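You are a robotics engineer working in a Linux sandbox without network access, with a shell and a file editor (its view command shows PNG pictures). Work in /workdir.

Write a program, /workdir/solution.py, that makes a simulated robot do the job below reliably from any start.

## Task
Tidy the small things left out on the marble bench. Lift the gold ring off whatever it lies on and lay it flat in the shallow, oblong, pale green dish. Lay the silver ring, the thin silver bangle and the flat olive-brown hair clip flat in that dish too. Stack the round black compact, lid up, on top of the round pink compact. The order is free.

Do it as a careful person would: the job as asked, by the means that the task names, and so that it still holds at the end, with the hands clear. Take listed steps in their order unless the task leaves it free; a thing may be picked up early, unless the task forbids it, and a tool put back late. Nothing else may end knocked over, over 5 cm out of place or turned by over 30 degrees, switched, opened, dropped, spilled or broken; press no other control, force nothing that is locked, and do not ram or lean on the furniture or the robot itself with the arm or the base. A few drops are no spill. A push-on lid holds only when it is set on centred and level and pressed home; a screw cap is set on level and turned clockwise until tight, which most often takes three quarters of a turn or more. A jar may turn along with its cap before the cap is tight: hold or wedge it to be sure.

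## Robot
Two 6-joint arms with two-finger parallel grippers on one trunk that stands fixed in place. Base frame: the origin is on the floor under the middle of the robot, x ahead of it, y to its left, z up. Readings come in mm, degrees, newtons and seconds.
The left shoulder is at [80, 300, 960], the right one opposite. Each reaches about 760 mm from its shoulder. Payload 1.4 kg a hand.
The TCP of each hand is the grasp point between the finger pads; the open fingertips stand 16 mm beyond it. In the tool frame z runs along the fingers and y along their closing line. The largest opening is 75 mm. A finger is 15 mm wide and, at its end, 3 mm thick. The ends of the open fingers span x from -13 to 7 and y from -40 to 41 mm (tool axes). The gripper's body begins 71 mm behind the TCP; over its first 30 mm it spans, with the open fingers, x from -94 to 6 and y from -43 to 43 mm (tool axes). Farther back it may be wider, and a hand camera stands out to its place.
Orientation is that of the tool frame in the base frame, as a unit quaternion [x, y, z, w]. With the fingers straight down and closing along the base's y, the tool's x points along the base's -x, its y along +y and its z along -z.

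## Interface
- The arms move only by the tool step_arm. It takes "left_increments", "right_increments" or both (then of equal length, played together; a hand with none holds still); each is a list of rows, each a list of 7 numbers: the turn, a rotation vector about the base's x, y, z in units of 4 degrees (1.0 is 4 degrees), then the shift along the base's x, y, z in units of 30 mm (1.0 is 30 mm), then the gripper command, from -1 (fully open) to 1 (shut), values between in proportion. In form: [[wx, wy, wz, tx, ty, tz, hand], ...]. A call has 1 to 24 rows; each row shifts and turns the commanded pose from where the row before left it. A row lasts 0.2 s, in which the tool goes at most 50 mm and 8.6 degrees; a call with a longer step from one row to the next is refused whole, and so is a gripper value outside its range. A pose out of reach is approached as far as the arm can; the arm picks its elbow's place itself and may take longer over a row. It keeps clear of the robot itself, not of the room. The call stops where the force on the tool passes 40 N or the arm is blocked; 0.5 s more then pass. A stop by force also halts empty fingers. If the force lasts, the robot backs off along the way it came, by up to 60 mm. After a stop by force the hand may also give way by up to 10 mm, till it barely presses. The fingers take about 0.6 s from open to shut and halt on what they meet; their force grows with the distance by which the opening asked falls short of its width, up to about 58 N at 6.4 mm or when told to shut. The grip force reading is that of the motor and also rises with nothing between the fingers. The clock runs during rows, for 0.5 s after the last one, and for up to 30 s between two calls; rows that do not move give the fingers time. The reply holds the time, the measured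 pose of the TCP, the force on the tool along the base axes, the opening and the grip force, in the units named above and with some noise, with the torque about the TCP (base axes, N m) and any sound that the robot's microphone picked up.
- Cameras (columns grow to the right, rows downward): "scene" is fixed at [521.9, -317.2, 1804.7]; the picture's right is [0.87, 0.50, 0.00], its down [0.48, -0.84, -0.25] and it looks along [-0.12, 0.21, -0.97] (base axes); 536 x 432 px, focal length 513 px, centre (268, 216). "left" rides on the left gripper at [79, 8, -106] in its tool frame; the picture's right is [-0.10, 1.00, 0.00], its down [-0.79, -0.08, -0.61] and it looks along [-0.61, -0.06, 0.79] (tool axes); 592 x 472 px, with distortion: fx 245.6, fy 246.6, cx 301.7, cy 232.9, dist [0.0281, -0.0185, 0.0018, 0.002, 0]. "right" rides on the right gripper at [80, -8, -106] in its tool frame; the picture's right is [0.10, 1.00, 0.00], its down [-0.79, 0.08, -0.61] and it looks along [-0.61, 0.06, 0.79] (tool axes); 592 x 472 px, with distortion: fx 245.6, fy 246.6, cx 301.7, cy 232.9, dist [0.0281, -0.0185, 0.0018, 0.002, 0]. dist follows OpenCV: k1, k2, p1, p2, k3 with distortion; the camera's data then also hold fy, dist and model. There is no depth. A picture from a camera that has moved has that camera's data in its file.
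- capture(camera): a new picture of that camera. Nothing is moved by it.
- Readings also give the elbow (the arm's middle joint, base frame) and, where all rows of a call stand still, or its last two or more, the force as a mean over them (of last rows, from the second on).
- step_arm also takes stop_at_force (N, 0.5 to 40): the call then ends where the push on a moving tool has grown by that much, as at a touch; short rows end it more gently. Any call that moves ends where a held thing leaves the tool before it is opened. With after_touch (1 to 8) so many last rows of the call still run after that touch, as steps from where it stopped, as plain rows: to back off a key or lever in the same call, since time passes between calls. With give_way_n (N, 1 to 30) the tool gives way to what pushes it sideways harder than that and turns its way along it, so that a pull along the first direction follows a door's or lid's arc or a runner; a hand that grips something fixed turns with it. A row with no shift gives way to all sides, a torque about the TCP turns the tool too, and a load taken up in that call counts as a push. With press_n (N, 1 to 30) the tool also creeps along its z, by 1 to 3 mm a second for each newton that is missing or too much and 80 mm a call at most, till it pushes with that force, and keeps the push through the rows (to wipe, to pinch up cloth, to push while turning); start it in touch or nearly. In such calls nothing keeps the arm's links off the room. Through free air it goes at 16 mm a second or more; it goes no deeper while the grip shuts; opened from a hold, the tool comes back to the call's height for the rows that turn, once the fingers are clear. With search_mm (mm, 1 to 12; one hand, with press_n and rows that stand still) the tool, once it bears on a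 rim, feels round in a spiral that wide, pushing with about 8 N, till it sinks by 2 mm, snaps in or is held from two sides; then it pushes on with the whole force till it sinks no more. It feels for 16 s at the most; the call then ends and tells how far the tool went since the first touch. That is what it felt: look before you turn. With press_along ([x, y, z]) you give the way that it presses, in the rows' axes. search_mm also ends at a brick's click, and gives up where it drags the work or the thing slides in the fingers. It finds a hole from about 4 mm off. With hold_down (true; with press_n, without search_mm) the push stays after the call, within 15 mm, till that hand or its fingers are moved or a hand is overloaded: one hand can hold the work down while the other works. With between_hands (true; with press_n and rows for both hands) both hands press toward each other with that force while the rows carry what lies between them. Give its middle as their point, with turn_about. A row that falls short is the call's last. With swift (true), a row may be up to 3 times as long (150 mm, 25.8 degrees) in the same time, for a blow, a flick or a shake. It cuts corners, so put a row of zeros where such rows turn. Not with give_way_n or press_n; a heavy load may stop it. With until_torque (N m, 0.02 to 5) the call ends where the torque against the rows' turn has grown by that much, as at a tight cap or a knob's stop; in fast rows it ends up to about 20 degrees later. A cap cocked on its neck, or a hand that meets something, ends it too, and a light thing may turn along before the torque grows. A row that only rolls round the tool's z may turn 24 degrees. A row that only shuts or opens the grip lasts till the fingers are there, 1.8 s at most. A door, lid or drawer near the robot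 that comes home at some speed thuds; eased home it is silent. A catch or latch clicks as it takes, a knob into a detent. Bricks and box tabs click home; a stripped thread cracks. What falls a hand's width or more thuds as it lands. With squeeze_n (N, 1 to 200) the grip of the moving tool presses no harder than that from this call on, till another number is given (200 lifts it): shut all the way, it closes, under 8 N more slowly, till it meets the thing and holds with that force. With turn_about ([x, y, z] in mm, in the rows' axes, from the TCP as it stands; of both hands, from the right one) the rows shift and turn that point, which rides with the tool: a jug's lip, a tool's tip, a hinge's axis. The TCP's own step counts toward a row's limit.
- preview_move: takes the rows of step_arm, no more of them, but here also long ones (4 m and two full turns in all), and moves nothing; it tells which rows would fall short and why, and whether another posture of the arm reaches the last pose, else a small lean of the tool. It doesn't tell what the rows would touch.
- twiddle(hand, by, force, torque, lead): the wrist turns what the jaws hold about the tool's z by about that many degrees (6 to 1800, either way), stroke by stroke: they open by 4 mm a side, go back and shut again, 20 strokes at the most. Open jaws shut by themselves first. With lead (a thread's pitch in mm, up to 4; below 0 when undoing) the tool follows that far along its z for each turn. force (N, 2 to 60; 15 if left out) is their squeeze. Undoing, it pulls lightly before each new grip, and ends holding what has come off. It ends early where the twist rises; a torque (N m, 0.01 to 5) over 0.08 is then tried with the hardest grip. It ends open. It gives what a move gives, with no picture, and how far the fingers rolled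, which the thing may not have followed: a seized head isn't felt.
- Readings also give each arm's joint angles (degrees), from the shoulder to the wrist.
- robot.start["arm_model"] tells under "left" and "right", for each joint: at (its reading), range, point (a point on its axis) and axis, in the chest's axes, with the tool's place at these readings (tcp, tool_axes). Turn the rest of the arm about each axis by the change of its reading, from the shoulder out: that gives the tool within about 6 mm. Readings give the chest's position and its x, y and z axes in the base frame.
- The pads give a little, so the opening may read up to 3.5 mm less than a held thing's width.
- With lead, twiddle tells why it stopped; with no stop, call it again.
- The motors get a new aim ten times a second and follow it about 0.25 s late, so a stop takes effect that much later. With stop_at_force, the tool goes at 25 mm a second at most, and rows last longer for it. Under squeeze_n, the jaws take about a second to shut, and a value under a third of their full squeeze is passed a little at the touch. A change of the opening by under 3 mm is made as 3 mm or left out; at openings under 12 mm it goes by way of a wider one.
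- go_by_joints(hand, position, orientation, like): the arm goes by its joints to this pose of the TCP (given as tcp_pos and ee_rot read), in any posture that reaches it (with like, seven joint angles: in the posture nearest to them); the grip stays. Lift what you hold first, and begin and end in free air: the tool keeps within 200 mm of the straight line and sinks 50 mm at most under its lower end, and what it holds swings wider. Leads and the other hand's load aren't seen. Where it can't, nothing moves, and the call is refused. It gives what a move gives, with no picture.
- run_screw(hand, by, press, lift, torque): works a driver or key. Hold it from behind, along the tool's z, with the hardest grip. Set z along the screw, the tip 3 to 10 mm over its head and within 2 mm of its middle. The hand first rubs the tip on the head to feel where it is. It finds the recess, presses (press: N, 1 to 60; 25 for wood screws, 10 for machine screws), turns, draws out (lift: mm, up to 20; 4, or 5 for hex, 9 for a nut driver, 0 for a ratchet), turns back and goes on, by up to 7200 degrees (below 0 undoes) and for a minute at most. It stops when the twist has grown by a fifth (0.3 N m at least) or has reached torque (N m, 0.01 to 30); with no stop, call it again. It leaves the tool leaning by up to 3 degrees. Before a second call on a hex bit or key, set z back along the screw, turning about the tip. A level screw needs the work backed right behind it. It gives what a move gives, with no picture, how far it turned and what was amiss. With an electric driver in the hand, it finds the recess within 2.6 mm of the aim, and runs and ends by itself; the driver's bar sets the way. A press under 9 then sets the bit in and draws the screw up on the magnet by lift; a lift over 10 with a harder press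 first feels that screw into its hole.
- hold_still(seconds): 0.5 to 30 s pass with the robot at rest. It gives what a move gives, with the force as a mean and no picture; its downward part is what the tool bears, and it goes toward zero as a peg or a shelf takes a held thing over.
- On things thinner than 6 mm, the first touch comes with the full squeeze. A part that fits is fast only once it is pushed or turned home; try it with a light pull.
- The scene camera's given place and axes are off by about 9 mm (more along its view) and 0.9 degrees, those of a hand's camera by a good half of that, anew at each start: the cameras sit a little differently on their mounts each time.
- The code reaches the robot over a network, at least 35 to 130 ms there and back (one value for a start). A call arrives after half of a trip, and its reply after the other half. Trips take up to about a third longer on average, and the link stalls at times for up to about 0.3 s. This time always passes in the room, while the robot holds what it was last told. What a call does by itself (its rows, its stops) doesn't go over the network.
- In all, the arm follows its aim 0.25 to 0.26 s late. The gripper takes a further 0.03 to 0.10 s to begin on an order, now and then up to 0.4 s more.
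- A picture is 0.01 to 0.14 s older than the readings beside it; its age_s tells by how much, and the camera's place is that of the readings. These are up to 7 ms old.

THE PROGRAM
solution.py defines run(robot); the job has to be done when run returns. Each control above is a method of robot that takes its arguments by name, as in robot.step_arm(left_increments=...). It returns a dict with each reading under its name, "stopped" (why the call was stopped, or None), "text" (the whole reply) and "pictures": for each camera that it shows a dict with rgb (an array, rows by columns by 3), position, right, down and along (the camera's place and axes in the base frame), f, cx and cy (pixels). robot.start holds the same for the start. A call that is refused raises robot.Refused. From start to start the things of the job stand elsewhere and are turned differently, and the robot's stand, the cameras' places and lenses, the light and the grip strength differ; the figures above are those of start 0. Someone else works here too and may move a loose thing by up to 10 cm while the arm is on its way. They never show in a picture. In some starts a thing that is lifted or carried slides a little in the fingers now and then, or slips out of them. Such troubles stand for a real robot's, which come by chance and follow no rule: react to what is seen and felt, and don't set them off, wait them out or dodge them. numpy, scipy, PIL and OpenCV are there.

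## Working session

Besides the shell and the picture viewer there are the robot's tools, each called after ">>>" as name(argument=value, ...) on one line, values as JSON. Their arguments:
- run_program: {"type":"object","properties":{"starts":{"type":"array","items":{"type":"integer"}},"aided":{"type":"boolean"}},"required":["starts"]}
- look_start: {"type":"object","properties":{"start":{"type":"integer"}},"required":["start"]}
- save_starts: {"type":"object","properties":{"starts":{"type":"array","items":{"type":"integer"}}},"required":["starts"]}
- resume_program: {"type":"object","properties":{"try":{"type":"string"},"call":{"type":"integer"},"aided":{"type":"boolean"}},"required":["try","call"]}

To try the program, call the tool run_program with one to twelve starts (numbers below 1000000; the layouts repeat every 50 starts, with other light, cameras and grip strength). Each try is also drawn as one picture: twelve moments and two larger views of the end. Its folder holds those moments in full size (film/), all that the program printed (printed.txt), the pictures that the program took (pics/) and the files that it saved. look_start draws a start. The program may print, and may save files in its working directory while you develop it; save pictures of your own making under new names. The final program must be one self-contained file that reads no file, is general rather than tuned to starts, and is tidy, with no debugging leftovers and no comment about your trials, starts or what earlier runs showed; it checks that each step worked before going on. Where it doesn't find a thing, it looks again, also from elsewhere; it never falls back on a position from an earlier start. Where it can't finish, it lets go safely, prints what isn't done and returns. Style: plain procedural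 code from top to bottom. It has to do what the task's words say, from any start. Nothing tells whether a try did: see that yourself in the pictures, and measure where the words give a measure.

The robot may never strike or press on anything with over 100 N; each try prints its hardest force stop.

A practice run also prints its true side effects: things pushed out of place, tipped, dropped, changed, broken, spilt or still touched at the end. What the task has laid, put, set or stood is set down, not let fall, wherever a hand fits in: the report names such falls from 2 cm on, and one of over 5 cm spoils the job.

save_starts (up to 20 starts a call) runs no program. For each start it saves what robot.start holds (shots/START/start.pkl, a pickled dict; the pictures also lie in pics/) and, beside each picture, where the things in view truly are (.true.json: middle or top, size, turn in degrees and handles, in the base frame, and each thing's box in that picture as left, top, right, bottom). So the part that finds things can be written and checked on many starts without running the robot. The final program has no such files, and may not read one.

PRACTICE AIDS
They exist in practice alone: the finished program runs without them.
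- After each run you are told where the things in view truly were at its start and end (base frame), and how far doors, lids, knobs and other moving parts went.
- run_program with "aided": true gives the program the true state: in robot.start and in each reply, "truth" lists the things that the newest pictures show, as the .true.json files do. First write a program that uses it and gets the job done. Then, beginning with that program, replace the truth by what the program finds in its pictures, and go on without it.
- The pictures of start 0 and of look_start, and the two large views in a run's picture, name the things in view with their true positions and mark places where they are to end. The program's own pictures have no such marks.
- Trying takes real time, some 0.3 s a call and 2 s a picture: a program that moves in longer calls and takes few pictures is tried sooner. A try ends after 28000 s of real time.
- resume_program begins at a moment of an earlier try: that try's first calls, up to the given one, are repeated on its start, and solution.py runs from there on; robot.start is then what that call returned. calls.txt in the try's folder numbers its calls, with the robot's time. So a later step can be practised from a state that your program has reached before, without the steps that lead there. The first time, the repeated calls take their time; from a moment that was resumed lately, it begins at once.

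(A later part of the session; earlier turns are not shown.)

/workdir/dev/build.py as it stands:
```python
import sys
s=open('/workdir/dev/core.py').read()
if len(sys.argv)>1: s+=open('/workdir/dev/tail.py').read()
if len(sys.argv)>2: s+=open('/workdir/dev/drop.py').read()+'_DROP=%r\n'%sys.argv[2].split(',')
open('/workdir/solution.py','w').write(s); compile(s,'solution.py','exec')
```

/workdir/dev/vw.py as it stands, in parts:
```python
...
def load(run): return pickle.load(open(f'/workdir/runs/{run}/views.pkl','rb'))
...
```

>>> run_program(starts=[81,1020,2021,3022,4023,5024,6025,7027,8028,9029,10030,11004], aided=true)

```text
start 81: the program ran to its end; ended at 298 s after 181 calls; force stops 0; side effects: none; picture: runs/033_start81/film.png
truly, at the start (base frame, mm): gold ring middle [450.0, -20.0, 871.0], turned -90.0 degrees; jewellery dish top [565.0, -80.0, 854.0], turned -90.0 degrees; silver ring middle [471.0, -124.0, 853.0], turned 100.0 degrees; bangle middle [502.0, -296.0, 854.0], turned 72.0 degrees; hair clip middle [450.0, 174.0, 854.0], turned 139.0 degrees; powder compact middle [563.0, 134.0, 855.0], turned -147.0 degrees; powder compact middle [450.0, -20.0, 855.0], turned -90.0 degrees; hair clip jaw middle [448.0, 176.0, 857.0], turned to -0.0 degrees (shut 0.0, open 28.0); compact lid middle [450.0, -20.0, 865.0], turned to -0.0 degrees (shut 0.0, open 115.0); jewellery dish middle [565.0, -80.0, 858.0], turned -90.0 degrees; Sunday lid middle [497.0, 546.0, 876.0], turned to -0.0 degrees (shut 0.0, open 120.0); compact lid middle [563.0, 134.0, 865.0], turned to -0.0 degrees (shut 0.0, open 115.0); Saturday lid middle [497.0, 581.0, 876.0], turned to -0.0 degrees (shut 0.0, open 120.0); Friday lid middle [497.0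, 615.0, 876.0], turned to -0.0 degrees (shut 0.0, open 120.0); travel bottle cap middle [710.0, 230.0, 968.0], turned -80.0 degrees; Thursday lid middle [497.0, 650.0, 876.0], turned to -0.0 degrees (shut 0.0, open 120.0)
truly, at the end (base frame, mm): gold ring middle [588.0, -67.0, 857.0], turned -71.0 degrees; jewellery dish top [565.0, -80.0, 854.0], turned -90.0 degrees; silver ring middle [558.0, -113.0, 857.0], turned 94.0 degrees; bangle middle [565.0, -108.0, 858.0], turned 121.0 degrees; hair clip middle [560.0, -34.0, 858.0], turned 177.0 degrees; powder compact middle [448.0, -18.0, 873.0], turned -159.0 degrees; powder compact middle [449.0, -18.0, 855.0], turned -90.0 degrees
truly, parts that move: hair clip jaw turns from 0 (shut) to 28 (open) degrees: -0 at the start, -0 to -0 on the way, -0 at the end; compact lid turns from 0 (shut) to 115 (open) degrees: -0 at the start, -0 to -0 on the way, -0 at the end; Sunday lid turns from 0 (shut) to 120 (open) degrees: -0 at the start, -0 to -0 on the way, -0 at the end; compact lid turns from 0 (shut) to 115 (open) degrees: -0 at the start, -0 to -0 on the way, -0 at the end; Saturday lid turns from 0 (shut) to 120 (open) degrees: -0 at the start, -0 to -0 on the way, -0 at the end; Friday lid turns from 0 (shut) to 120 (open) degrees: -0 at the start, -0 to -0 on the way, -0 at the end; Thursday lid turns from 0 (shut) to 120 (open) degrees: -0 at the start, -0 to -0 on the way, -0 at the end; compact lid turns from 0 (shut) to 115 (open) degrees: -0 at the start, -0 to -0 on the way, -0 at the end
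All five things are in their places.

start 1020: the program ran to its end; ended at 433 s after 276 calls; force stops 0; side effects: none; picture: runs/033_start1020/film.png
truly, at the start (base frame, mm): gold ring middle [450.0, 30.0, 871.0], turned -90.0 degrees; jewellery dish top [565.0, -30.0, 854.0], turned -90.0 degrees; silver ring middle [472.0, -70.0, 853.0], turned 4.0 degrees; bangle middle [605.0, -181.0, 854.0], turned -102.0 degrees; hair clip middle [510.0, 252.0, 854.0], turned -121.0 degrees; powder compact middle [553.0, 107.0, 855.0], turned 154.0 degrees; powder compact middle [450.0, 30.0, 855.0], turned -90.0 degrees; compact lid middle [450.0, 30.0, 865.0], turned to -0.0 degrees (shut 0.0, open 115.0); compact lid middle [553.0, 107.0, 865.0], turned to -0.0 degrees (shut 0.0, open 115.0); hair clip jaw middle [509.0, 250.0, 857.0], turned to -0.0 degrees (shut 0.0, open 28.0); jewellery dish middle [565.0, -30.0, 858.0], turned -90.0 degrees
truly, at the end (base frame, mm): gold ring middle [586.0, -7.0, 857.0], turned -92.0 degrees; jewellery dish top [565.0, -30.0, 854.0], turned -90.0 degrees; silver ring middle [564.0, -57.0, 857.0], turned 0.0 degrees; bangle middle [562.0, -57.0, 858.0], turned -67.0 degrees; hair clip middle [568.0, 21.0, 858.0], turned 14.0 degrees; powder compact middle [449.0, 30.0, 873.0], turned 141.0 degrees; powder compact middle [451.0, 31.0, 855.0], turned -90.0 degrees
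truly, parts that move: compact lid turns from 0 (shut) to 115 (open) degrees: -0 at the start, -0 to -0 on the way, -0 at the end; compact lid turns from 0 (shut) to 115 (open) degrees: -0 at the start, -0 to -0 on the way, -0 at the end; hair clip jaw turns from 0 (shut) to 28 (open) degrees: -0 at the start, -0 to -0 on the way, -0 at the end; hand wash bottle pump slides from 0 (shut) to 12 (open) mm: -0 at the start, -0 to -0 on the way, -0 at the end; electric toothbrush button slides from 0 (shut) to 2 (open) mm: -0 at the start, -0 to -0 on the way, -0 at the end; Sunday lid turns from 0 (shut) to 120 (open) degrees: -0 at the start, -0 to -0 on the way, -0 at the end; Saturday lid turns from 0 (shut) to 120 (open) degrees: -0 at the start, -0 to -0 on the way, -0 at the end; Friday lid turns from 0 (shut) to 120 (open) degrees: -0 at the start, -0 to -0 on the way, -0 at the end
All five things are in their places.

start 2021: the program ran to its end; ended at 276 s after 170 calls; force stops 0; side effects: none; picture: runs/033_start2021/film.png
truly, at the start (base frame, mm): gold ring middle [450.0, 80.0, 871.0], turned -90.0 degrees; jewellery dish top [565.0, 20.0, 854.0], turned -90.0 degrees; silver ring middle [552.0, -92.0, 853.0], turned -173.0 degrees; bangle middle [452.0, -253.0, 854.0], turned 167.0 degrees; hair clip middle [401.0, 274.0, 854.0], turned 98.0 degrees; powder compact middle [521.0, 263.0, 855.0], turned 163.0 degrees; powder compact middle [450.0, 80.0, 855.0], turned -90.0 degrees; hair clip jaw middle [401.0, 277.0, 857.0], turned to -0.0 degrees (shut 0.0, open 28.0); compact lid middle [450.0, 80.0, 865.0], turned to -0.0 degrees (shut 0.0, open 115.0); compact lid middle [521.0, 263.0, 865.0], turned to -0.0 degrees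 (shut 0.0, open 115.0); sponge middle [720.0, -210.0, 866.0]; jewellery dish middle [565.0, 20.0, 858.0], turned -90.0 degrees; dental drawer middle [567.0, -565.0, 697.0], slid to 0.0 (shut 0.0, open 336.0); face cloth middle [757.0, -392.0, 853.0], its own corners [[658.0, -288.0, 853.0], [652.0, -486.0, 853.0], [851.0, -492.0, 853.0], [857.0, -295.0, 853.0]], 100% lying open; mixing cup middle [700.0, 220.0, 885.0], turned -90.0 degrees
truly, at the end (base frame, mm): gold ring middle [541.0, 39.0, 857.0], turned -90.0 degrees; jewellery dish top [565.0, 20.0, 854.0], turned -90.0 degrees; silver ring middle [564.0, -9.0, 857.0], turned -166.0 degrees; bangle middle [562.0, -8.0, 858.0], turned -150.0 degrees; hair clip middle [561.0, 66.0, 858.0], turned 173.0 degrees; powder compact middle [449.0, 79.0, 873.0], turned 139.0 degrees; powder compact middle [450.0, 80.0, 855.0], turned -90.0 degrees
truly, parts that move: hair clip jaw turns from 0 (shut) to 28 (open) degrees: -0 at the start, -0 to -0 on the way, -0 at the end; compact lid turns from 0 (shut) to 115 (open) degrees: -0 at the start, -0 to -0 on the way, -0 at the end; compact lid turns from 0 (shut) to 115 (open) degrees: -0 at the start, -0 to -0 on the way, -0 at the end; dental drawer slides from 0 (shut) to 336 (open) mm: 0 at the start, 0 to 0 on the way, 0 at the end; Sunday lid turns from 0 (shut) to 120 (open) degrees: -0 at the start, -0 to -0 on the way, -0 at the end; compact lid turns from 0 (shut) to 115 (open) degrees: -0 at the start, -0 to -0 on the way, -0 at the end; Saturday lid turns from 0 (shut) to 120 (open) degrees: -0 at the start, -0 to -0 on the way, -0 at the end; hand wash bottle pump slides from 0 (shut) to 12 (open) mm: -0 at the start, -0 to -0 on the way, -0 at the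 end
All five things are in their places.

start 3022: the program ran to its end; ended at 268 s after 167 calls; force stops 0; side effects: none; picture: runs/033_start3022/film.png
truly, at the start (base frame, mm): gold ring middle [450.0, 80.0, 871.0], turned -90.0 degrees; jewellery dish top [565.0, 20.0, 854.0], turned -90.0 degrees; silver ring middle [455.0, -140.0, 853.0], turned -130.0 degrees; bangle middle [529.0, -203.0, 854.0], turned 30.0 degrees; hair clip middle [479.0, 190.0, 854.0], turned -146.0 degrees; powder compact middle [564.0, 292.0, 855.0], turned 19.0 degrees; powder compact middle [450.0, 80.0, 855.0], turned -90.0 degrees; compact lid middle [450.0, 80.0, 865.0], turned to -0.0 degrees (shut 0.0, open 115.0); hair clip jaw middle [477.0, 189.0, 857.0], turned to -0.0 degrees (shut 0.0, open 28.0); sponge middle [720.0, -210.0, 866.0]; compact lid middle [564.0, 292.0, 865.0], turned to -0.0 degrees (shut 0.0, open 115.0); jewellery dish middle [565.0, 20.0, 858.0], turned -90.0 degrees; dental drawer middle [567.0, -565.0, 697.0], slid to 0.0 (shut 0.0, open 336.0); face cloth middle [757.0, -392.0, 853.0], its own corners [[658.0, -288.0, 853.0], [652.0, -486.0, 853.0], [851.0, -492.0, 853.0], [857.0, -295.0, 853.0]], 100% lying open; mixing cup middle [700.0, 220.0, 885.0], turned -90.0 degrees; rechargeable battery middle [822.0, -162.0, 875.0], turned 50.0 degrees
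truly, at the end (base frame, mm): gold ring middle [540.0, 41.0, 857.0], turned -71.0 degrees; jewellery dish top [565.0, 20.0, 854.0], turned -90.0 degrees; silver ring middle [561.0, -10.0, 857.0], turned -114.0 degrees; bangle middle [562.0, -8.0, 858.0], turned 67.0 degrees; hair clip middle [566.0, 67.0, 858.0], turned 171.0 degrees; powder compact middle [449.0, 77.0, 873.0], turned -8.0 degrees; powder compact middle [451.0, 78.0, 855.0], turned -90.0 degrees; Sunday lid middle [497.0, 646.0, 876.0], turned to -0.0 degrees (shut 0.0, open 120.0); weekly pill organiser middle [500.0, 750.0, 862.0], turned -90.0 degrees
truly, parts that move: compact lid turns from 0 (shut) to 115 (open) degrees: -0 at the start, -0 to -0 on the way, -0 at the end; hair clip jaw turns from 0 (shut) to 28 (open) degrees: -0 at the start, -0 to -0 on the way, -0 at the end; compact lid turns from 0 (shut) to 115 (open) degrees: -0 at the start, -0 to -0 on the way, -0 at the end; dental drawer slides from 0 (shut) to 336 (open) mm: 0 at the start, 0 to 0 on the way, 0 at the end; Sunday lid turns from 0 (shut) to 120 (open) degrees: -0 at the start, -0 to -0 on the way, -0 at the end; compact lid turns from 0 (shut) to 115 (open) degrees: -0 at the start, -0 to -0 on the way, -0 at the end; hand wash bottle pump slides from 0 (shut) to 12 (open) mm: -0 at the start, -0 to -0 on the way, -0 at the end; Saturday lid turns from 0 (shut) to 120 (open) degrees: -0 at the start, -0 to -0 on the way, -0 at the end
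All five things are in their places.

start 4023: the program ran to its end; ended at 319 s after 196 calls; force stops 0; side effects: none; picture: runs/033_start4023/film.png
truly, at the start (base frame, mm): gold ring middle [450.0, 30.0, 871.0], turned -90.0 degrees; jewellery dish top [565.0, -30.0, 854.0], turned -90.0 degrees; silver ring middle [392.0, -150.0, 853.0], turned 154.0 degrees; bangle middle [520.0, -243.0, 854.0], turned 70.0 degrees; hair clip middle [455.0, 238.0, 854.0], turned 58.0 degrees; powder compact middle [565.0, 236.0, 855.0], turned -175.0 degrees; powder compact middle [450.0, 30.0, 855.0], turned -90.0 degrees; compact lid middle [450.0, 30.0, 865.0], turned to -0.0 degrees (shut 0.0, open 115.0); hair clip jaw middle [456.0, 240.0, 857.0], turned to -0.0 degrees (shut 0.0, open 28.0); jewellery dish middle [565.0, -30.0, 858.0], turned -90.0 degrees; sponge middle [720.0, -260.0, 866.0]; compact lid middle [565.0, 236.0, 865.0], turned to -0.0 degrees (shut 0.0, open 115.0); face cloth middle [757.0, -442.0, 853.0], its own corners [[658.0, -338.0, 853.0], [652.0, -536.0, 853.0], [851.0, -542.0, 853.0], [857.0, -345.0, 853.0]], 100% lying open; dental drawer middle [567.0, -615.0, 697.0], slid to 0.0 (shut 0.0, open 336.0); rechargeable battery middle [822.0, -212.0, 875.0], turned 50.0 degrees
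truly, at the end (base frame, mm): gold ring middle [586.0, -10.0, 857.0], turned -74.0 degrees; jewellery dish top [565.0, -30.0, 854.0], turned -90.0 degrees; silver ring middle [564.0, -59.0, 857.0], turned 154.0 degrees; bangle middle [569.0, -56.0, 858.0], turned 108.0 degrees; hair clip middle [561.0, 17.0, 858.0], turned 2.0 degrees; powder compact middle [451.0, 30.0, 873.0], turned 153.0 degrees; powder compact middle [452.0, 30.0, 855.0], turned -91.0 degrees
truly, parts that move: compact lid turns from 0 (shut) to 115 (open) degrees: -0 at the start, -0 to -0 on the way, -0 at the end; hair clip jaw turns from 0 (shut) to 28 (open) degrees: -0 at the start, -0 to -0 on the way, -0 at the end; compact lid turns from 0 (shut) to 115 (open) degrees: -0 at the start, -0 to -0 on the way, -0 at the end; dental drawer slides from 0 (shut) to 336 (open) mm: 0 at the start, 0 to 0 on the way, 0 at the end; compact lid turns from 0 (shut) to 115 (open) degrees: -0 at the start, -0 to -0 on the way, -0 at the end; Sunday lid turns from 0 (shut) to 120 (open) degrees: -0 at the start, -0 to -0 on the way, -0 at the end; hand wash bottle pump slides from 0 (shut) to 12 (open) mm: -0 at the start, -0 to -0 on the way, -0 at the end; Saturday lid turns from 0 (shut) to 120 (open) degrees: -0 at the start, -0 to -0 on the way, -0 at the end
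All five things are in their places.

start 5024: the program ran to its end; ended at 343 s after 213 calls; force stops 0; side effects: none; picture: runs/033_start5024/film.png
truly, at the start (base frame, mm): gold ring middle [450.0, 30.0, 871.0], turned -90.0 degrees; jewellery dish top [565.0, -30.0, 854.0], turned -90.0 degrees; silver ring middle [414.0, -48.0, 853.0], turned -14.0 degrees; bangle middle [465.0, -191.0, 854.0], turned 65.0 degrees; hair clip middle [441.0, 262.0, 854.0], turned -99.0 degrees; powder compact middle [560.0, 210.0, 855.0], turned -99.0 degrees; powder compact middle [450.0, 30.0, 855.0], turned -90.0 degrees; hair clip jaw middle [441.0, 259.0, 857.0], turned to -0.0 degrees (shut 0.0, open 28.0); compact lid middle [450.0, 30.0, 865.0], turned to -0.0 degrees (shut 0.0, open 115.0); compact lid middle [560.0, 210.0, 865.0], turned to -0.0 degrees (shut 0.0, open 115.0); jewellery dish middle [565.0, -30.0, 858.0], turned -90.0 degrees; mixing cup middle [700.0, 170.0, 885.0], turned -90.0 degrees; travel bottle cap middle [710.0, 280.0, 968.0], turned -80.0 degrees
truly, at the end (base frame, mm): gold ring middle [545.0, -9.0, 857.0], turned -98.0 degrees; jewellery dish top [568.0, -29.0, 854.0], turned -89.0 degrees; silver ring middle [565.0, -56.0, 857.0], turned -22.0 degrees; bangle middle [574.0, -52.0, 858.0], turned 83.0 degrees; hair clip middle [562.0, 16.0, 858.0], turned 171.0 degrees
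truly, parts that move: hair clip jaw turns from 0 (shut) to 28 (open) degrees: -0 at the start, -0 to -0 on the way, -0 at the end; compact lid turns from 0 (shut) to 115 (open) degrees: -0 at the start, -0 to -0 on the way, -0 at the end; compact lid turns from 0 (shut) to 115 (open) degrees: -0 at the start, -0 to -0 on the way, -0 at the end; compact lid turns from 0 (shut) to 115 (open) degrees: -0 at the start, -0 to -0 on the way, -0 at the end; Sunday lid turns from 0 (shut) to 120 (open) degrees: -0 at the start, -0 to -0 on the way, -0 at the end; Saturday lid turns from 0 (shut) to 120 (open) degrees: -0 at the start, -0 to -0 on the way, -0 at the end; Friday lid turns from 0 (shut) to 120 (open) degrees: -0 at the start, -0 to -0 on the way, -0 at the end; hand wash bottle pump slides from 0 (shut) to 12 (open) mm: -0 at the start, -0 to -0 on the way, -0 at the end
All five things are in their places.

start 6025: the program ran to its end; ended at 258 s after 169 calls; force stops 0; side effects: none; picture: runs/033_start6025/film.png
truly, at the start (base frame, mm): gold ring middle [450.0, 30.0, 871.0], turned -90.0 degrees; jewellery dish top [565.0, -30.0, 854.0], turned -90.0 degrees; silver ring middle [486.0, -111.0, 853.0], turned -102.0 degrees; bangle middle [588.0, -174.0, 854.0], turned 6.0 degrees; hair clip middle [412.0, 110.0, 854.0], turned -106.0 degrees; powder compact middle [604.0, 163.0, 855.0], turned 143.0 degrees; powder compact middle [450.0, 30.0, 855.0], turned -90.0 degrees; hair clip jaw middle [411.0, 107.0, 857.0], turned to -0.0 degrees (shut 0.0, open 28.0); compact lid middle [604.0, 163.0, 865.0], turned to -0.0 degrees (shut 0.0, open 115.0); compact lid middle [450.0, 30.0, 865.0], turned to -0.0 degrees (shut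 0.0, open 115.0); travel bottle middle [710.0, 280.0, 911.0], turned -80.0 degrees; jewellery dish middle [565.0, -30.0, 858.0], turned -90.0 degrees; travel bottle cap middle [710.0, 280.0, 968.0], turned -80.0 degrees; sponge middle [720.0, -260.0, 866.0]; mixing cup middle [700.0, 170.0, 885.0], turned -90.0 degrees; measuring jug middle [730.0, 430.0, 922.0], turned 110.0 degrees
truly, at the end (base frame, mm): gold ring middle [590.0, -11.0, 857.0], turned -102.0 degrees; jewellery dish top [566.0, -31.0, 854.0], turned -90.0 degrees; silver ring middle [556.0, -56.0, 857.0], turned -109.0 degrees; bangle middle [560.0, -56.0, 858.0], turned 36.0 degrees; hair clip middle [560.0, 19.0, 858.0], turned -167.0 degrees; powder compact middle [452.0, 32.0, 873.0], turned 119.0 degrees; powder compact middle [451.0, 33.0, 855.0], turned -90.0 degrees
truly, parts that move: hair clip jaw turns from 0 (shut) to 28 (open) degrees: -0 at the start, -0 to -0 on the way, -0 at the end; compact lid turns from 0 (shut) to 115 (open) degrees: -0 at the start, -0 to -0 on the way, -0 at the end; compact lid turns from 0 (shut) to 115 (open) degrees: -0 at the start, -0 to -0 on the way, -0 at the end; compact lid turns from 0 (shut) to 115 (open) degrees: -0 at the start, -0 to -0 on the way, -0 at the end; dental drawer slides from 0 (shut) to 336 (open) mm: 0 at the start, 0 to 0 on the way, 0 at the end; hand wash bottle pump slides from 0 (shut) to 12 (open) mm: -0 at the start, -0 to -0 on the way, -0 at the end; electric toothbrush button slides from 0 (shut) to 2 (open) mm: -0 at the start, -0 to -0 on the way, -0 at the end; Sunday lid turns from 0 (shut) to 120 (open) degrees: -0 at the start, -0 to -0 on the way, -0 at the end
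All five things are in their places.

start 7027: the program ran to its end; ended at 266 s after 170 calls; force stops 0; side effects: none; picture: runs/033_start7027/film.png
truly, at the start (base frame, mm): gold ring middle [450.0, -20.0, 871.0], turned -90.0 degrees; jewellery dish top [565.0, -80.0, 854.0], turned -90.0 degrees; silver ring middle [414.0, -196.0, 853.0], turned -157.0 degrees; bangle middle [471.0, -310.0, 854.0], turned -102.0 degrees; hair clip middle [464.0, 86.0, 854.0], turned 62.0 degrees; powder compact middle [603.0, 173.0, 855.0], turned 161.0 degrees; powder compact middle [450.0, -20.0, 855.0], turned -90.0 degrees; compact lid middle [450.0, -20.0, 865.0], turned to -0.0 degrees (shut 0.0, open 115.0); hair clip jaw middle [465.0, 88.0, 857.0], turned to -0.0 degrees (shut 0.0, open 28.0); jewellery dish middle [565.0, -80.0, 858.0], turned -90.0 degrees; Sunday lid middle [497.0, 546.0, 876.0], turned to -0.0 degrees (shut 0.0, open 120.0); compact lid middle [603.0, 173.0, 865.0], turned to -0.0 degrees (shut 0.0, open 115.0); Saturday lid middle [497.0, 581.0, 876.0], turned to -0.0 degrees (shut 0.0, open 120.0); Friday lid middle [497.0, 615.0, 876.0], turned to -0.0 degrees (shut 0.0, open 120.0); travel bottle cap middle [710.0, 230.0, 968.0], turned -80.0 degrees; Thursday lid middle [497.0, 650.0, 876.0], turned to -0.0 degrees (shut 0.0, open 120.0)
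truly, at the end (base frame, mm): gold ring middle [594.0, -55.0, 857.0], turned -84.0 degrees; jewellery dish top [568.0, -80.0, 854.0], turned -91.0 degrees; silver ring middle [567.0, -107.0, 857.0], turned -159.0 degrees; bangle middle [567.0, -105.0, 858.0], turned -63.0 degrees; hair clip middle [562.0, -33.0, 858.0], turned 13.0 degrees; powder compact middle [448.0, -19.0, 873.0], turned 136.0 degrees; powder compact middle [450.0, -20.0, 855.0], turned -90.0 degrees
truly, parts that move: compact lid turns from 0 (shut) to 115 (open) degrees: -0 at the start, -0 to -0 on the way, -0 at the end; hair clip jaw turns from 0 (shut) to 28 (open) degrees: -0 at the start, -0 to -0 on the way, -0 at the end; Sunday lid turns from 0 (shut) to 120 (open) degrees: -0 at the start, -0 to -0 on the way, -0 at the end; compact lid turns from 0 (shut) to 115 (open) degrees: -0 at the start, -0 to -0 on the way, -0 at the end; Saturday lid turns from 0 (shut) to 120 (open) degrees: -0 at the start, -0 to -0 on the way, -0 at the end; Friday lid turns from 0 (shut) to 120 (open) degrees: -0 at the start, -0 to -0 on the way, -0 at the end; Thursday lid turns from 0 (shut) to 120 (open) degrees: -0 at the start, -0 to -0 on the way, -0 at the end; compact lid turns from 0 (shut) to 115 (open) degrees: -0 at the start, -0 to -0 on the way, -0 at the end
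All five things are in their places.

start 8028: the program ran to its end; ended at 278 s after 172 calls; force stops 0; side effects: none; picture: runs/033_start8028/film.png
truly, at the start (base frame, mm): gold ring middle [450.0, 30.0, 871.0], turned -90.0 degrees; jewellery dish top [565.0, -30.0, 854.0], turned -90.0 degrees; silver ring middle [595.0, -139.0, 853.0], turned 26.0 degrees; bangle middle [572.0, -319.0, 854.0], turned 67.0 degrees; hair clip middle [428.0, 171.0, 854.0], turned -33.0 degrees; powder compact middle [516.0, 224.0, 855.0], turned -15.0 degrees; powder compact middle [450.0, 30.0, 855.0], turned -90.0 degrees; hair clip jaw middle [430.0, 169.0, 857.0], turned to -0.0 degrees (shut 0.0, open 28.0); compact lid middle [450.0, 30.0, 865.0], turned to -0.0 degrees (shut 0.0, open 115.0); compact lid middle [516.0, 224.0, 865.0], turned to -0.0 degrees (shut 0.0, open 115.0); jewellery dish middle [565.0, -30.0, 858.0], turned -90.0 degrees
truly, at the end (base frame, mm): gold ring middle [593.0, -4.0, 857.0], turned -104.0 degrees; jewellery dish top [567.0, -30.0, 854.0], turned -90.0 degrees; silver ring middle [560.0, -53.0, 857.0], turned 34.0 degrees; bangle middle [561.0, -53.0, 858.0], turned 114.0 degrees; hair clip middle [559.0, 17.0, 858.0], turned 1.0 degrees; powder compact middle [448.0, 27.0, 873.0], turned -39.0 degrees; powder compact middle [451.0, 28.0, 855.0], turned -91.0 degrees
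truly, parts that move: hair clip jaw turns from 0 (shut) to 28 (open) degrees: -0 at the start, -0 to -0 on the way, -0 at the end; compact lid turns from 0 (shut) to 115 (open) degrees: -0 at the start, -0 to -0 on the way, -0 at the end; compact lid turns from 0 (shut) to 115 (open) degrees: -0 at the start, -0 to -0 on the way, -0 at the end; Sunday lid turns from 0 (shut) to 120 (open) degrees: -0 at the start, -0 to -0 on the way, -0 at the end; Saturday lid turns from 0 (shut) to 120 (open) degrees: -0 at the start, -0 to -0 on the way, -0 at the end; compact lid turns from 0 (shut) to 115 (open) degrees: -0 at the start, -0 to -0 on the way, -0 at the end; hand wash bottle pump slides from 0 (shut) to 12 (open) mm: -0 at the start, -0 to -0 on the way, -0 at the end; Friday lid turns from 0 (shut) to 120 (open) degrees: -0 at the start, -0 to -0 on the way, -0 at the end
All five things are in their places.

start 9029: the program ran to its end; ended at 304 s after 184 calls; force stops 0; side effects: none; picture: runs/033_start9029/film.png
truly, at the start (base frame, mm): gold ring middle [450.0, 30.0, 871.0], turned -90.0 degrees; jewellery dish top [565.0, -30.0, 854.0], turned -90.0 degrees; silver ring middle [579.0, -173.0, 853.0], turned 47.0 degrees; bangle middle [493.0, -270.0, 854.0], turned -63.0 degrees; hair clip middle [441.0, 217.0, 854.0], turned -96.0 degrees; powder compact middle [537.0, 210.0, 855.0], turned -35.0 degrees; powder compact middle [450.0, 30.0, 855.0], turned -90.0 degrees; compact lid middle [450.0, 30.0, 865.0], turned to -0.0 degrees (shut 0.0, open 115.0); hair clip jaw middle [441.0, 214.0, 857.0], turned to -0.0 degrees (shut 0.0, open 28.0); compact lid middle [537.0, 210.0, 865.0], turned to -0.0 degrees (shut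 0.0, open 115.0); jewellery dish middle [565.0, -30.0, 858.0], turned -90.0 degrees
truly, at the end (base frame, mm): gold ring middle [589.0, -16.0, 857.0], turned -77.0 degrees; jewellery dish top [565.0, -29.0, 854.0], turned -90.0 degrees; silver ring middle [555.0, -55.0, 857.0], turned 61.0 degrees; bangle middle [558.0, -55.0, 858.0], turned -32.0 degrees; hair clip middle [565.0, 16.0, 858.0], turned -1.0 degrees; powder compact middle [450.0, 29.0, 873.0], turned -59.0 degrees; powder compact middle [451.0, 29.0, 855.0], turned -90.0 degrees
truly, parts that move: compact lid turns from 0 (shut) to 115 (open) degrees: -0 at the start, -0 to -0 on the way, -0 at the end; hair clip jaw turns from 0 (shut) to 28 (open) degrees: -0 at the start, -0 to -0 on the way, -0 at the end; compact lid turns from 0 (shut) to 115 (open) degrees: -0 at the start, -0 to -0 on the way, -0 at the end; compact lid turns from 0 (shut) to 115 (open) degrees: -0 at the start, -0 to -0 on the way, -0 at the end; Sunday lid turns from 0 (shut) to 120 (open) degrees: -0 at the start, -0 to -0 on the way, -0 at the end; Saturday lid turns from 0 (shut) to 120 (open) degrees: -0 at the start, -0 to -0 on the way, -0 at the end; hand wash bottle pump slides from 0 (shut) to 12 (open) mm: -0 at the start, -0 to -0 on the way, -0 at the end; Friday lid turns from 0 (shut) to 120 (open) degrees: -0 at the start, -0 to -0 on the way, -0 at the end
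All five things are in their places.

start 10030: the program ran to its end; ended at 322 s after 185 calls; force stops 0; side effects: none; picture: runs/033_start10030/film.png
truly, at the start (base frame, mm): gold ring middle [400.0, -20.0, 871.0], turned -90.0 degrees; jewellery dish top [515.0, -80.0, 854.0], turned -90.0 degrees; silver ring middle [341.0, -170.0, 853.0], turned 179.0 degrees; bangle middle [481.0, -338.0, 854.0], turned -17.0 degrees; hair clip middle [396.0, 160.0, 854.0], turned -77.0 degrees; powder compact middle [518.0, 66.0, 855.0], turned 101.0 degrees; powder compact middle [400.0, -20.0, 855.0], turned -90.0 degrees; compact lid middle [400.0, -20.0, 865.0], turned to -0.0 degrees (shut 0.0, open 115.0); hair clip jaw middle [397.0, 157.0, 857.0], turned to -0.0 degrees (shut 0.0, open 28.0); jewellery dish middle [515.0, -80.0, 858.0], turned -90.0 degrees; Sunday lid middle [447.0, 546.0, 876.0], turned to -0.0 degrees (shut 0.0, open 120.0); Saturday lid middle [447.0, 581.0, 876.0], turned to -0.0 degrees (shut 0.0, open 120.0); compact lid middle [518.0, 66.0, 865.0], turned to -0.0 degrees (shut 0.0, open 115.0); travel bottle cap middle [660.0, 230.0, 968.0], turned -80.0 degrees; Friday lid middle [447.0, 615.0, 876.0], turned to -0.0 degrees (shut 0.0, open 120.0); travel bottle middle [660.0, 230.0, 911.0], turned -80.0 degrees
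truly, at the end (base frame, mm): gold ring middle [496.0, -59.0, 857.0], turned -42.0 degrees; jewellery dish top [515.0, -80.0, 854.0], turned -90.0 degrees; silver ring middle [514.0, -111.0, 857.0], turned 179.0 degrees; bangle middle [513.0, -107.0, 858.0], turned 44.0 degrees; hair clip middle [518.0, -37.0, 858.0], turned -10.0 degrees; powder compact middle [399.0, -22.0, 873.0], turned 85.0 degrees; powder compact middle [402.0, -21.0, 855.0], turned -90.0 degrees; Sunday lid middle [447.0, 546.0, 876.0], turned to -0.0 degrees (shut 0.0, open 120.0); Saturday lid middle [447.0, 581.0, 876.0], turned to -0.0 degrees (shut 0.0, open 120.0); Friday lid middle [447.0, 615.0, 876.0], turned to -0.0 degrees (shut 0.0, open 120.0); Thursday lid middle [447.0, 650.0, 876.0], turned to -0.0 degrees (shut 0.0, open 120.0); weekly pill organiser middle [450.0, 650.0, 862.0], turned -90.0 degrees
truly, parts that move: compact lid turns from 0 (shut) to 115 (open) degrees: -0 at the start, -0 to -0 on the way, -0 at the end; hair clip jaw turns from 0 (shut) to 28 (open) degrees: -0 at the start, -0 to -0 on the way, -0 at the end; Sunday lid turns from 0 (shut) to 120 (open) degrees: -0 at the start, -0 to -0 on the way, -0 at the end; Saturday lid turns from 0 (shut) to 120 (open) degrees: -0 at the start, -0 to -0 on the way, -0 at the end; compact lid turns from 0 (shut) to 115 (open) degrees: -0 at the start, -0 to -0 on the way, -0 at the end; Friday lid turns from 0 (shut) to 120 (open) degrees: -0 at the start, -0 to -0 on the way, -0 at the end; Thursday lid turns from 0 (shut) to 120 (open) degrees: -0 at the start, -0 to -0 on the way, -0 at the end; Wednesday lid turns from 0 (shut) to 120 (open) degrees: -0 at the start, -0 to -0 on the way, -0 at the end
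All five things are in their places.

start 11004: the program ran to its end; ended at 298 s after 174 calls; force stops 0; side effects: none; picture: runs/033_start11004/film.png
truly, at the start (base frame, mm): gold ring middle [550.0, 30.0, 871.0], turned -90.0 degrees; jewellery dish top [665.0, -30.0, 854.0], turned -90.0 degrees; silver ring middle [581.0, -123.0, 853.0], turned 44.0 degrees; bangle middle [531.0, -220.0, 854.0], turned 86.0 degrees; hair clip middle [519.0, 107.0, 854.0], turned 151.0 degrees; powder compact middle [657.0, 204.0, 855.0], turned 128.0 degrees; powder compact middle [550.0, 30.0, 855.0], turned -90.0 degrees; hair clip jaw middle [517.0, 108.0, 857.0], turned to -0.0 degrees (shut 0.0, open 28.0); compact lid middle [550.0, 30.0, 865.0], turned to -0.0 degrees (shut 0.0, open 115.0); jewellery dish middle [665.0, -30.0, 858.0], turned -90.0 degrees; sponge middle [820.0, -260.0, 866.0]; compact lid middle [657.0, 204.0, 865.0], turned to -0.0 degrees (shut 0.0, open 115.0)
truly, at the end (base frame, mm): gold ring middle [644.0, -9.0, 857.0], turned -88.0 degrees; jewellery dish top [665.0, -29.0, 854.0], turned -90.0 degrees; silver ring middle [661.0, -48.0, 857.0], turned 47.0 degrees; bangle middle [666.0, -57.0, 858.0], turned 97.0 degrees; hair clip middle [658.0, 14.0, 858.0], turned 161.0 degrees; powder compact middle [546.0, 32.0, 873.0], turned 103.0 degrees; powder compact middle [550.0, 30.0, 855.0], turned -90.0 degrees
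truly, parts that move: hair clip jaw turns from 0 (shut) to 28 (open) degrees: -0 at the start, -0 to -0 on the way, -0 at the end; compact lid turns from 0 (shut) to 115 (open) degrees: -0 at the start, -0 to -0 on the way, -0 at the end; compact lid turns from 0 (shut) to 115 (open) degrees: -0 at the start, -0 to -0 on the way, -0 at the end; compact lid turns from 0 (shut) to 115 (open) degrees: -0 at the start, -0 to -0 on the way, -0 at the end; Sunday lid turns from 0 (shut) to 120 (open) degrees: -0 at the start, -0 to -0 on the way, -0 at the end; Saturday lid turns from 0 (shut) to 120 (open) degrees: -0 at the start, -0 to -0 on the way, -0 at the end; hand wash bottle pump slides from 0 (shut) to 12 (open) mm: -0 at the start, -0 to -0 on the way, -0 at the end; body care cupboard door turns from 0 (shut) to 95 (open) degrees: 0 at the start, 0 to 0 on the way, 0 at the end
All five things are in their places.
```

```bash
cd /workdir; python3 dev/chk.py 033 2>&1 | cut -c1-330; echo; grep -E 'PLAN|PICK|PUT|SEEK|INSPECT|APPROACH|!!|  T\[' runs/033_start5024/trace.txt | cut -c1-150 | tail -22
```

```text
start81 b 4/3 c 5/15 s 21/11 g 6/3 stack 1.0 dz 18 | fit 0.63 F 13 ; c142 APPROACH failed black
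start1020 b 4/11 c 2/14 s 26/17 g 8/12 stack 2.2 dz 18 | fit 0.63 F 14 ; c52 APPROACH failed clip ; c71 !! stop 6 (left hand ; c71 PUT clip False ; c90 !! stop 13 (left han ; c90 PUT clip False ; c95 PLAN clip left cost 27.41 lean ; c123 PLAN clip right cost 8.61 lea
start2021 b 4/7 c 6/12 s 25/17 g 5/8 stack 1.4 dz 18 | fit 0.59 F 13
start3022 b 4/9 c 8/13 s 24/17 g 4/10 stack 2.2 dz 18 | fit 0.66 F 12
start4023 b 3/5 c 6/11 s 25/13 g 8/5 stack 1.0 dz 18 | fit 0.62 F 12 ; c157 !! stop 7 (left han ; c157 PUT black False
start5024 b 1/7 c 5/10 s 25/10 g 6/8 stack 3.0 dz 18 | fit 0.85 F 14
start6025 b 1/10 c 3/19 s 19/15 g 5/10 stack 1.4 dz 18 | fit 0.65 F 12
start7027 b 6/12 c 4/12 s 27/17 g 4/12 stack 2.2 dz 18 | fit 0.49 F 14
start8028 b 1/14 c 2/6 s 22/18 g 3/6 stack 3.2 dz 18 | fit 0.81 F 13
start9029 b 0/5 c 10/14 s 19/16 g 5/6 stack 1.0 dz 18 | fit 0.59 F 12 ; c58 PUT clip False
start10030 b 5/6 c 7/8 s 23/15 g 10/7 stack 3.2 dz 18 | fit 0.63 F 13
start11004 b 4/8 c 4/9 s 25/9 g 8/9 stack 4.5 dz 18 | fit 0.81 F 15

130.9 c75 PLAN silver right cost 1.51 lean 33 w 23.00 in 0.00 pick 35 place [584.6 -47.8 854.0 26d] h 26   cpu 0.28
158.7 c90 PICK silver True 21.80 z 33.37
158.7 c90       T[413, -47, 884] y-14 tilt0
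180.6 c104 PUT silver True
180.6 c104       T[562, -57, 857] y-23 tilt0
181.7 c106 PLAN gold right cost 9.67 lean 37 w 22 in 0.00 pick 39 place [563.3 1.6 854.0 31d] h 31   cpu 0.28
199.8 c119 PICK gold True 21.10 z 33.69
199.8 c119       T[450, 29, 884] y-90 tilt1
217.0 c130 PUT gold True
217.0 c130       T[542, -9, 857] y-99 tilt0
218.1 c132 PLAN black left cost 0.72 lean 28 w 70 in 0.00 pick -9 place [473.1 39.3 868.0 -32d] h -32   cpu 0.06
246.6 c148 PICK black True 69.10 z 38.25
246.6 c148       T[558, 207, 890] y-100 tilt1 T[453, 30, 855] y-90 tilt0
264.3 c159 PUT black True
264.3 c159       T[450, 30, 873] y-123 tilt0 T[453, 30, 855] y-90 tilt0
275.5 c170 INSPECT done: ['clip', 'silver', 'gold', 'black'] missing []
275.5 c170 PLAN bangle right cost 25.63 lean 43 w 66 in 0.00 pick 69 place [590.2 -46.1 854.0 56d] h 56   cpu 0.47
308.6 c189 PICK bangle True 64.30 z 31.19
308.6 c189       T[571, -66, 882] y97 tilt1
327.4 c203 PUT bangle True
327.4 c203       T[574, -52, 858] y83 tilt0
336.1 c211 INSPECT done: ['bangle', 'clip', 'silver', 'gold', 'black'] missing []
```

View /workdir/runs/033_start5024/film.png

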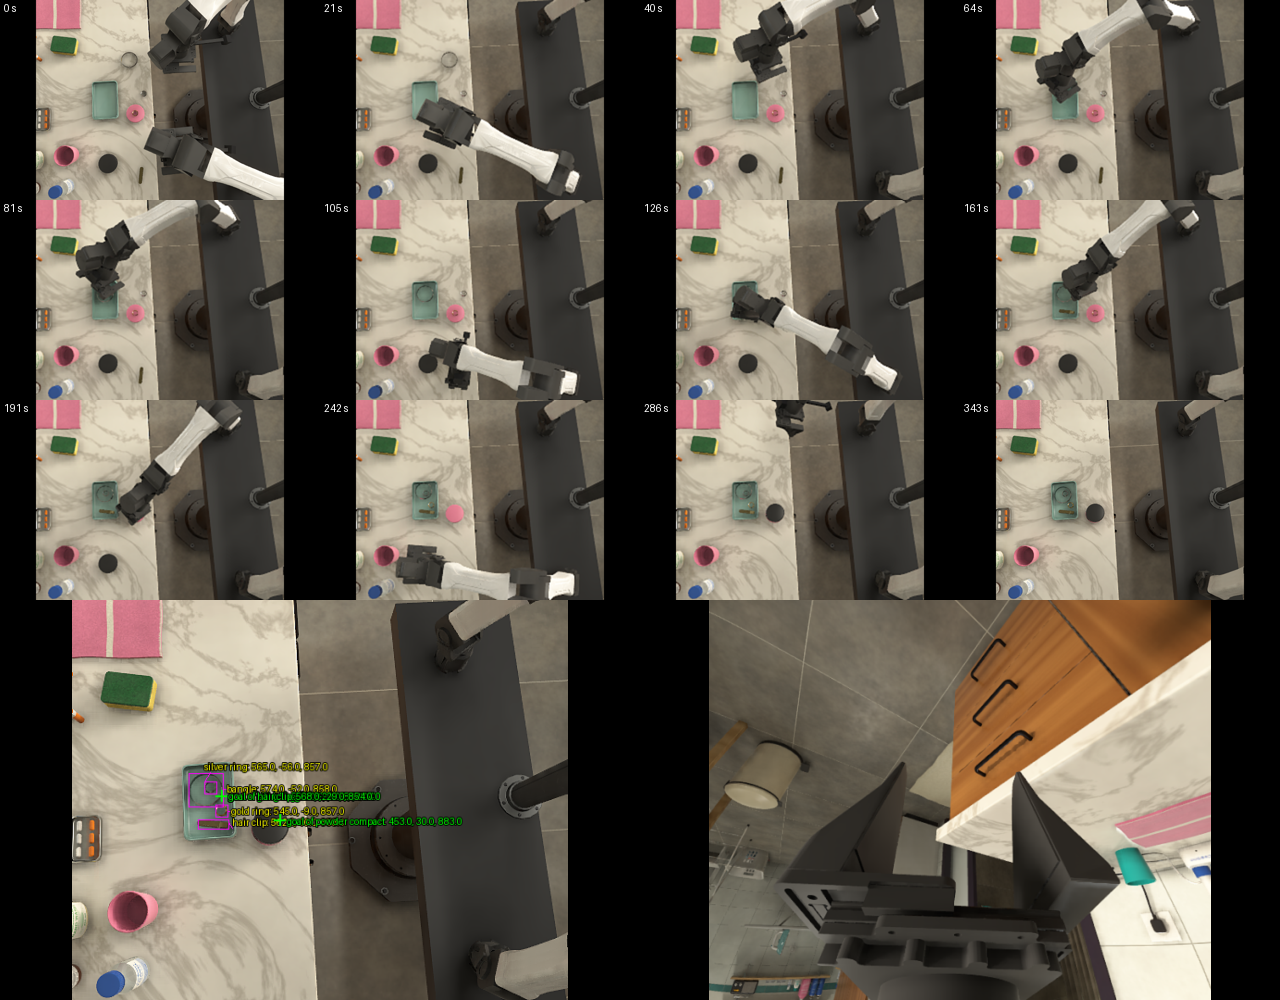

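```bash
cd /workdir && grep -E 'find bangle|find dish|bangle|  T\[' runs/033_start5024/trace.txt | cut -c1-150 | sed -n 5,48p
```

```text
 39.7 c16   find bangle v4 None  ALL
 39.7 c16   find bangle v4 [489.9 -180.3 850.0 0d] (0.39,1.00,1.00) d [1.2 -0.2]
 39.7 c16 PLAN bangle right cost 2.94 lean 37 w 66 in 0.00 pick 16 place [586.7 -48.8 854.0 43d] h 43   cpu 0.34
 44.0 c19   find bangle v5 [487.4 -179.8 850.0 0d] (0.34,1.00,1.00) d [-2.4 0.6]
 47.5 c22   find bangle v6 [487.2 -180.3 850.0 0d] (0.56,1.00,1.00) d [-0.2 -0.6]
 58.6 c29 PICK bangle True 65.00 z 32.32
 58.6 c29       T[463, -191, 885] y65 tilt0
 64.2 c33   find dish v7 [586.9 -21.1 850.0 90d] (0.79,1.00,1.00) d [-0.2 0.7]
 77.9 c41 PUT bangle True
 77.9 c41       T[565, -55, 858] y93 tilt0
 79.0 c43   find dish v8 [587.6 -21.4 850.0 89d] (0.91,1.00,1.00) d [0.7 -0.3]
 79.0 c43   find bangle v8 [588.0 -46.0 854.0 0d] (0.51,1.00,1.00) d [0.8 1.4]
106.9 c58       T[443, 262, 887] y-99 tilt0
114.1 c62   find dish v11 [587.6 -21.7 850.0 89d] (0.84,1.00,0.97) d [0.0 -0.2]
129.8 c73       T[561, 15, 858] y170 tilt0
130.9 c75   find dish v12 [587.7 -20.8 850.0 90d] (0.93,1.00,1.00) d [0.1 0.9]
158.7 c90       T[413, -47, 884] y-14 tilt0
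164.2 c94   find dish v15 [587.1 -20.6 850.0 89d] (0.88,1.00,1.00) d [-0.6 0.2]
180.6 c104       T[562, -57, 857] y-23 tilt0
181.7 c106   find dish v16 [587.2 -19.6 850.0 90d] (0.95,1.00,1.00) d [0.1 1.0]
199.8 c119       T[450, 29, 884] y-90 tilt1
203.6 c122   find dish v19 [587.7 -21.2 850.0 90d] (0.79,1.00,1.00) d [0.4 -1.7]
217.0 c130       T[542, -9, 857] y-99 tilt0
218.1 c132   find dish v20 [587.0 -20.2 850.0 90d] (0.96,1.00,1.00) d [-0.7 1.0]
246.6 c148       T[558, 207, 890] y-100 tilt1 T[453, 30, 855] y-90 tilt0
264.3 c159       T[450, 30, 873] y-123 tilt0 T[453, 30, 855] y-90 tilt0
269.0 c164   find dish v25 [587.3 -19.1 850.0 90d] (0.92,1.00,1.00) d [0.3 1.1]
269.0 c164   find bangle v25 [594.4 -57.2 854.0 0d] (0.59,1.00,1.00) d [6.4 -11.2]
275.5 c170   find bangle v27 [592.4 -57.8 854.0 0d] (0.65,1.00,1.00) d [-2.0 -0.7]
275.5 c170 PLAN bangle right cost 25.63 lean 43 w 66 in 0.00 pick 69 place [590.2 -46.1 854.0 56d] h 56   cpu 0.47
290.4 c176   find bangle v28 [594.2 -58.4 854.0 0d] (0.30,1.00,1.00) d [1.8 -0.6]
293.8 c179   find bangle v29 [594.9 -58.4 854.0 0d] (0.19,1.00,1.00) d [0.7 0.0]
308.6 c189 PICK bangle True 64.30 z 31.19
308.6 c189       T[571, -66, 882] y97 tilt1
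312.4 c193   find dish v30 [590.6 -18.6 850.0 91d] (0.78,1.00,1.00) d [3.2 0.6]
327.4 c203 PUT bangle True
327.4 c203       T[574, -52, 858] y83 tilt0
328.5 c205   find dish v31 [591.2 -21.0 850.0 91d] (0.94,1.00,1.00) d [0.7 -2.4]
328.5 c205   find bangle v31 [598.6 -43.3 854.0 0d] (0.62,1.00,1.00) d [2.4 1.8]
332.3 c208   find dish v32 [589.4 -19.3 850.0 91d] (0.96,1.00,1.00) d [-1.8 1.7]
332.3 c208   find bangle v32 [595.4 -42.0 854.0 0d] (0.62,1.00,1.00) d [-3.2 1.3]
336.1 c211 INSPECT done: ['bangle', 'clip', 'silver', 'gold', 'black'] missing []
```

```bash
cd /workdir && awk '$2 ~ /^c(9[2-9]|10[0-6])$/' runs/033_start5024/trace.txt | cut -c1-130; python3 - <<'E'
import pickle,sys
sys.path.insert(0,'/workdir/dev')
P=pickle.load(open('/workdir/runs/033_start5024/views.pkl','rb'))
last=None
for i,c in enumerate(P['calls']):
    b=[t['centre'] for t in (c[3] or []) if t['name']=='bangle' and 'centre' in t]
    if b and b!=last and 41<i<170: print(i+1,c[0],b)
    if b: last=b
E
```

```text
163.1 c92     go z 36.5 elb 62 miss fwd -2.3 side -0.4 up -1.7 F [-7.5, -2.9, -1.9]
163.1 c92   carry True w 21.80 T[563, -54, 889] y-22 tilt0
164.2 c94 look 15 r fit 0.92 n 9 tips [584.5 -46.0 888.2] roll 0.1 scale -0.009 cpu 0.12
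164.2 c94   find dish v15 [587.1 -20.6 850.0 89d] (0.88,1.00,1.00) d [-0.6 0.2]
166.1 c95     go z 32.5 elb 65 miss fwd 1.2 side -0.6 up 3.6 F [6.0, 2.4, 0.8]
167.5 c96     go z 32.5 elb 65 miss fwd 0.5 side 0.1 up 1.7 F [0.0, 0.8, -1.6]
169.4 c97     go z 21.8 elb 66 miss fwd -0.3 side 0.1 up -3.4 F [-3.7, -1.3, -0.1]
171.2 c98     go z 16.2 elb 67 miss fwd 0.2 side 0.2 up -1.9 F [0.2, 0.6, 1.9]
172.8 c99     go z 11.7 elb 68 miss fwd -0.4 side 0.0 up 2.2 F [2.2, 1.5, 2.2]
174.2 c100     go z 6.5 elb 68 miss fwd -1.2 side 0.1 up -2.3 F [-0.4, 0.4, 1.9]
175.2 c101     go z 6.5 elb 69 miss fwd -0.5 side -0.1 up -0.2 F [-1.1, 0.5, 1.3]
175.2 c101   touch 0.19 miss fwd -0.5 side -0.1 [-1.1, 0.5, 1.3]
176.3 c102   opening 31.10 -> 31.00 0.00
178.6 c103     go z 32.8 elb 65 miss fwd 1.8 side -0.7 up 4.5 F [-1.1, 0.4, -2.8]
180.6 c104     go z 73.3 elb 66 miss fwd -0.7 side 0.0 up -0.2 F [3.7, 0.8, -0.2]
180.6 c104 PUT silver True
180.6 c104       T[562, -57, 857] y-23 tilt0
181.7 c106 look 16 r fit 0.94 n 10 tips [563.9 -58.4 923.2] roll -0.1 scale -0.012 cpu 0.16
181.7 c106   find dish v16 [587.2 -19.6 850.0 90d] (0.95,1.00,1.00) d [0.1 1.0]
181.7 c106   find silver v16 [584.7 -46.3 854.0 0d] (0.63,1.00,1.00) d [0.2 0.9]
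181.7 c106 PLAN gold right cost 9.67 lean 37 w 22 in 0.00 pick 39 place [563.3 1.6 854.0 31d] h 31   cpu 0.28
128 step_arm [[571.0, -67.0, 858.0]]
```

```bash
cd /workdir; python3 dev/build.py && cmp solution.py dev/core.py && python3 -m py_compile solution.py && awk 'length>120' solution.py | wc -l && grep -nE "truth|open\(|pickle|_log|trace|import " solution.py; python3 -m pyflakes solution.py 2>&1 | head; diff bak/core14.py solution.py
```

```text
0
10:from types import SimpleNamespace
12:import cv2
13:import numpy as np
14:from scipy.spatial.transform import Rotation
python3.13: No module named pyflakes
18a19
> NOMINAL_TIPS = np.array([5.0, 0.0, 16.0])   # the middle between the fingertips, in the tool's frame
202,203c203,204
<         sightings=[], errors=np.zeros(len(ERROR_SIZES)), parked=False, calibrated=False)
<     arm.tips = np.array([5.0, 0.0, 16.0]) - arm.camera_place
---
>         sightings=[], open_views=[], errors=np.zeros(len(ERROR_SIZES)), parked=False, calibrated=False)
>     arm.tips = NOMINAL_TIPS - arm.camera_place
388,389c389,391
<     The brightest of several pictures is taken at each pixel, so the fingers stand out."""
<     view = views[0]
---
>     The brightest of several pictures is taken at each pixel, so the fingers stand out.
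>     A dark shape that does not end in a narrow point is not taken for a finger."""
>     view, nominal = views[0], NOMINAL_TIPS - arm.camera_place
395c397
<         left, top = (pixels_of(view, (arm.tips + offset) @ arm.camera_axes) - [50, 55]).astype(int)
---
>         left, top = (pixels_of(view, (nominal + offset) @ arm.camera_axes) - [50, 55]).astype(int)
407a410,411
>         if not 4 < np.count_nonzero((ys >= y + 8) & (ys < y + 12)) / 16 < 10:
>             return None
414c418
<     return tips if length(rows @ tips - targets) < 1.3 and length(tips - arm.tips) < 25 else None
---
>     return tips if length(rows @ tips - targets) < 1.3 and length(tips - nominal) < 25 else None
1095c1099,1100
<     """Take a hand picture of a place on the bench from a height."""
---
>     """Take a hand picture of a place on the bench from a height. The first such pictures also
>     serve to measure the fingertips, each time anew from all that there are by then."""
1100c1105,1111
<     return look(world, arm)
---
>     view, opening = look(world, arm), world.read[arm.name + "_gripper_width"]
>     if len(arm.open_views) < 8 and opening > FULL_OPENING - 1.5:
>         arm.open_views.append(view)
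>         tips = measure_fingertips(arm, arm.open_views, opening) if len(arm.sightings) >= 2 else None
>         if tips is not None:
>             arm.tips, arm.calibrated = tips, True
>     return view
1131,1133c1142,1143
<     views = []
<     for inward, y in ((130, 270), (100, 90), (170, 180), (80, 330), (190, 40)):
<         views.append(look_at(world, arm, place_on_bench(world, inward, y * SIDES[arm.name]), 130))
---
>     for inward, y in ((130, 270), (100, 90), (170, 180), (80, 330), (190, 40), (90, 200), (60, 130)):
>         view = look_at(world, arm, place_on_bench(world, inward, y * SIDES[arm.name]), 130)
1135,1139c1145,1147
<             review(world, views[-1], THINGS)
<             tips = measure_fingertips(arm, views, world.read[arm.name + "_gripper_width"])
<             if tips is not None:
<                 arm.tips, arm.calibrated = tips, True
<                 return
---
>             review(world, view, THINGS)
>         if arm.calibrated:
>             return
```

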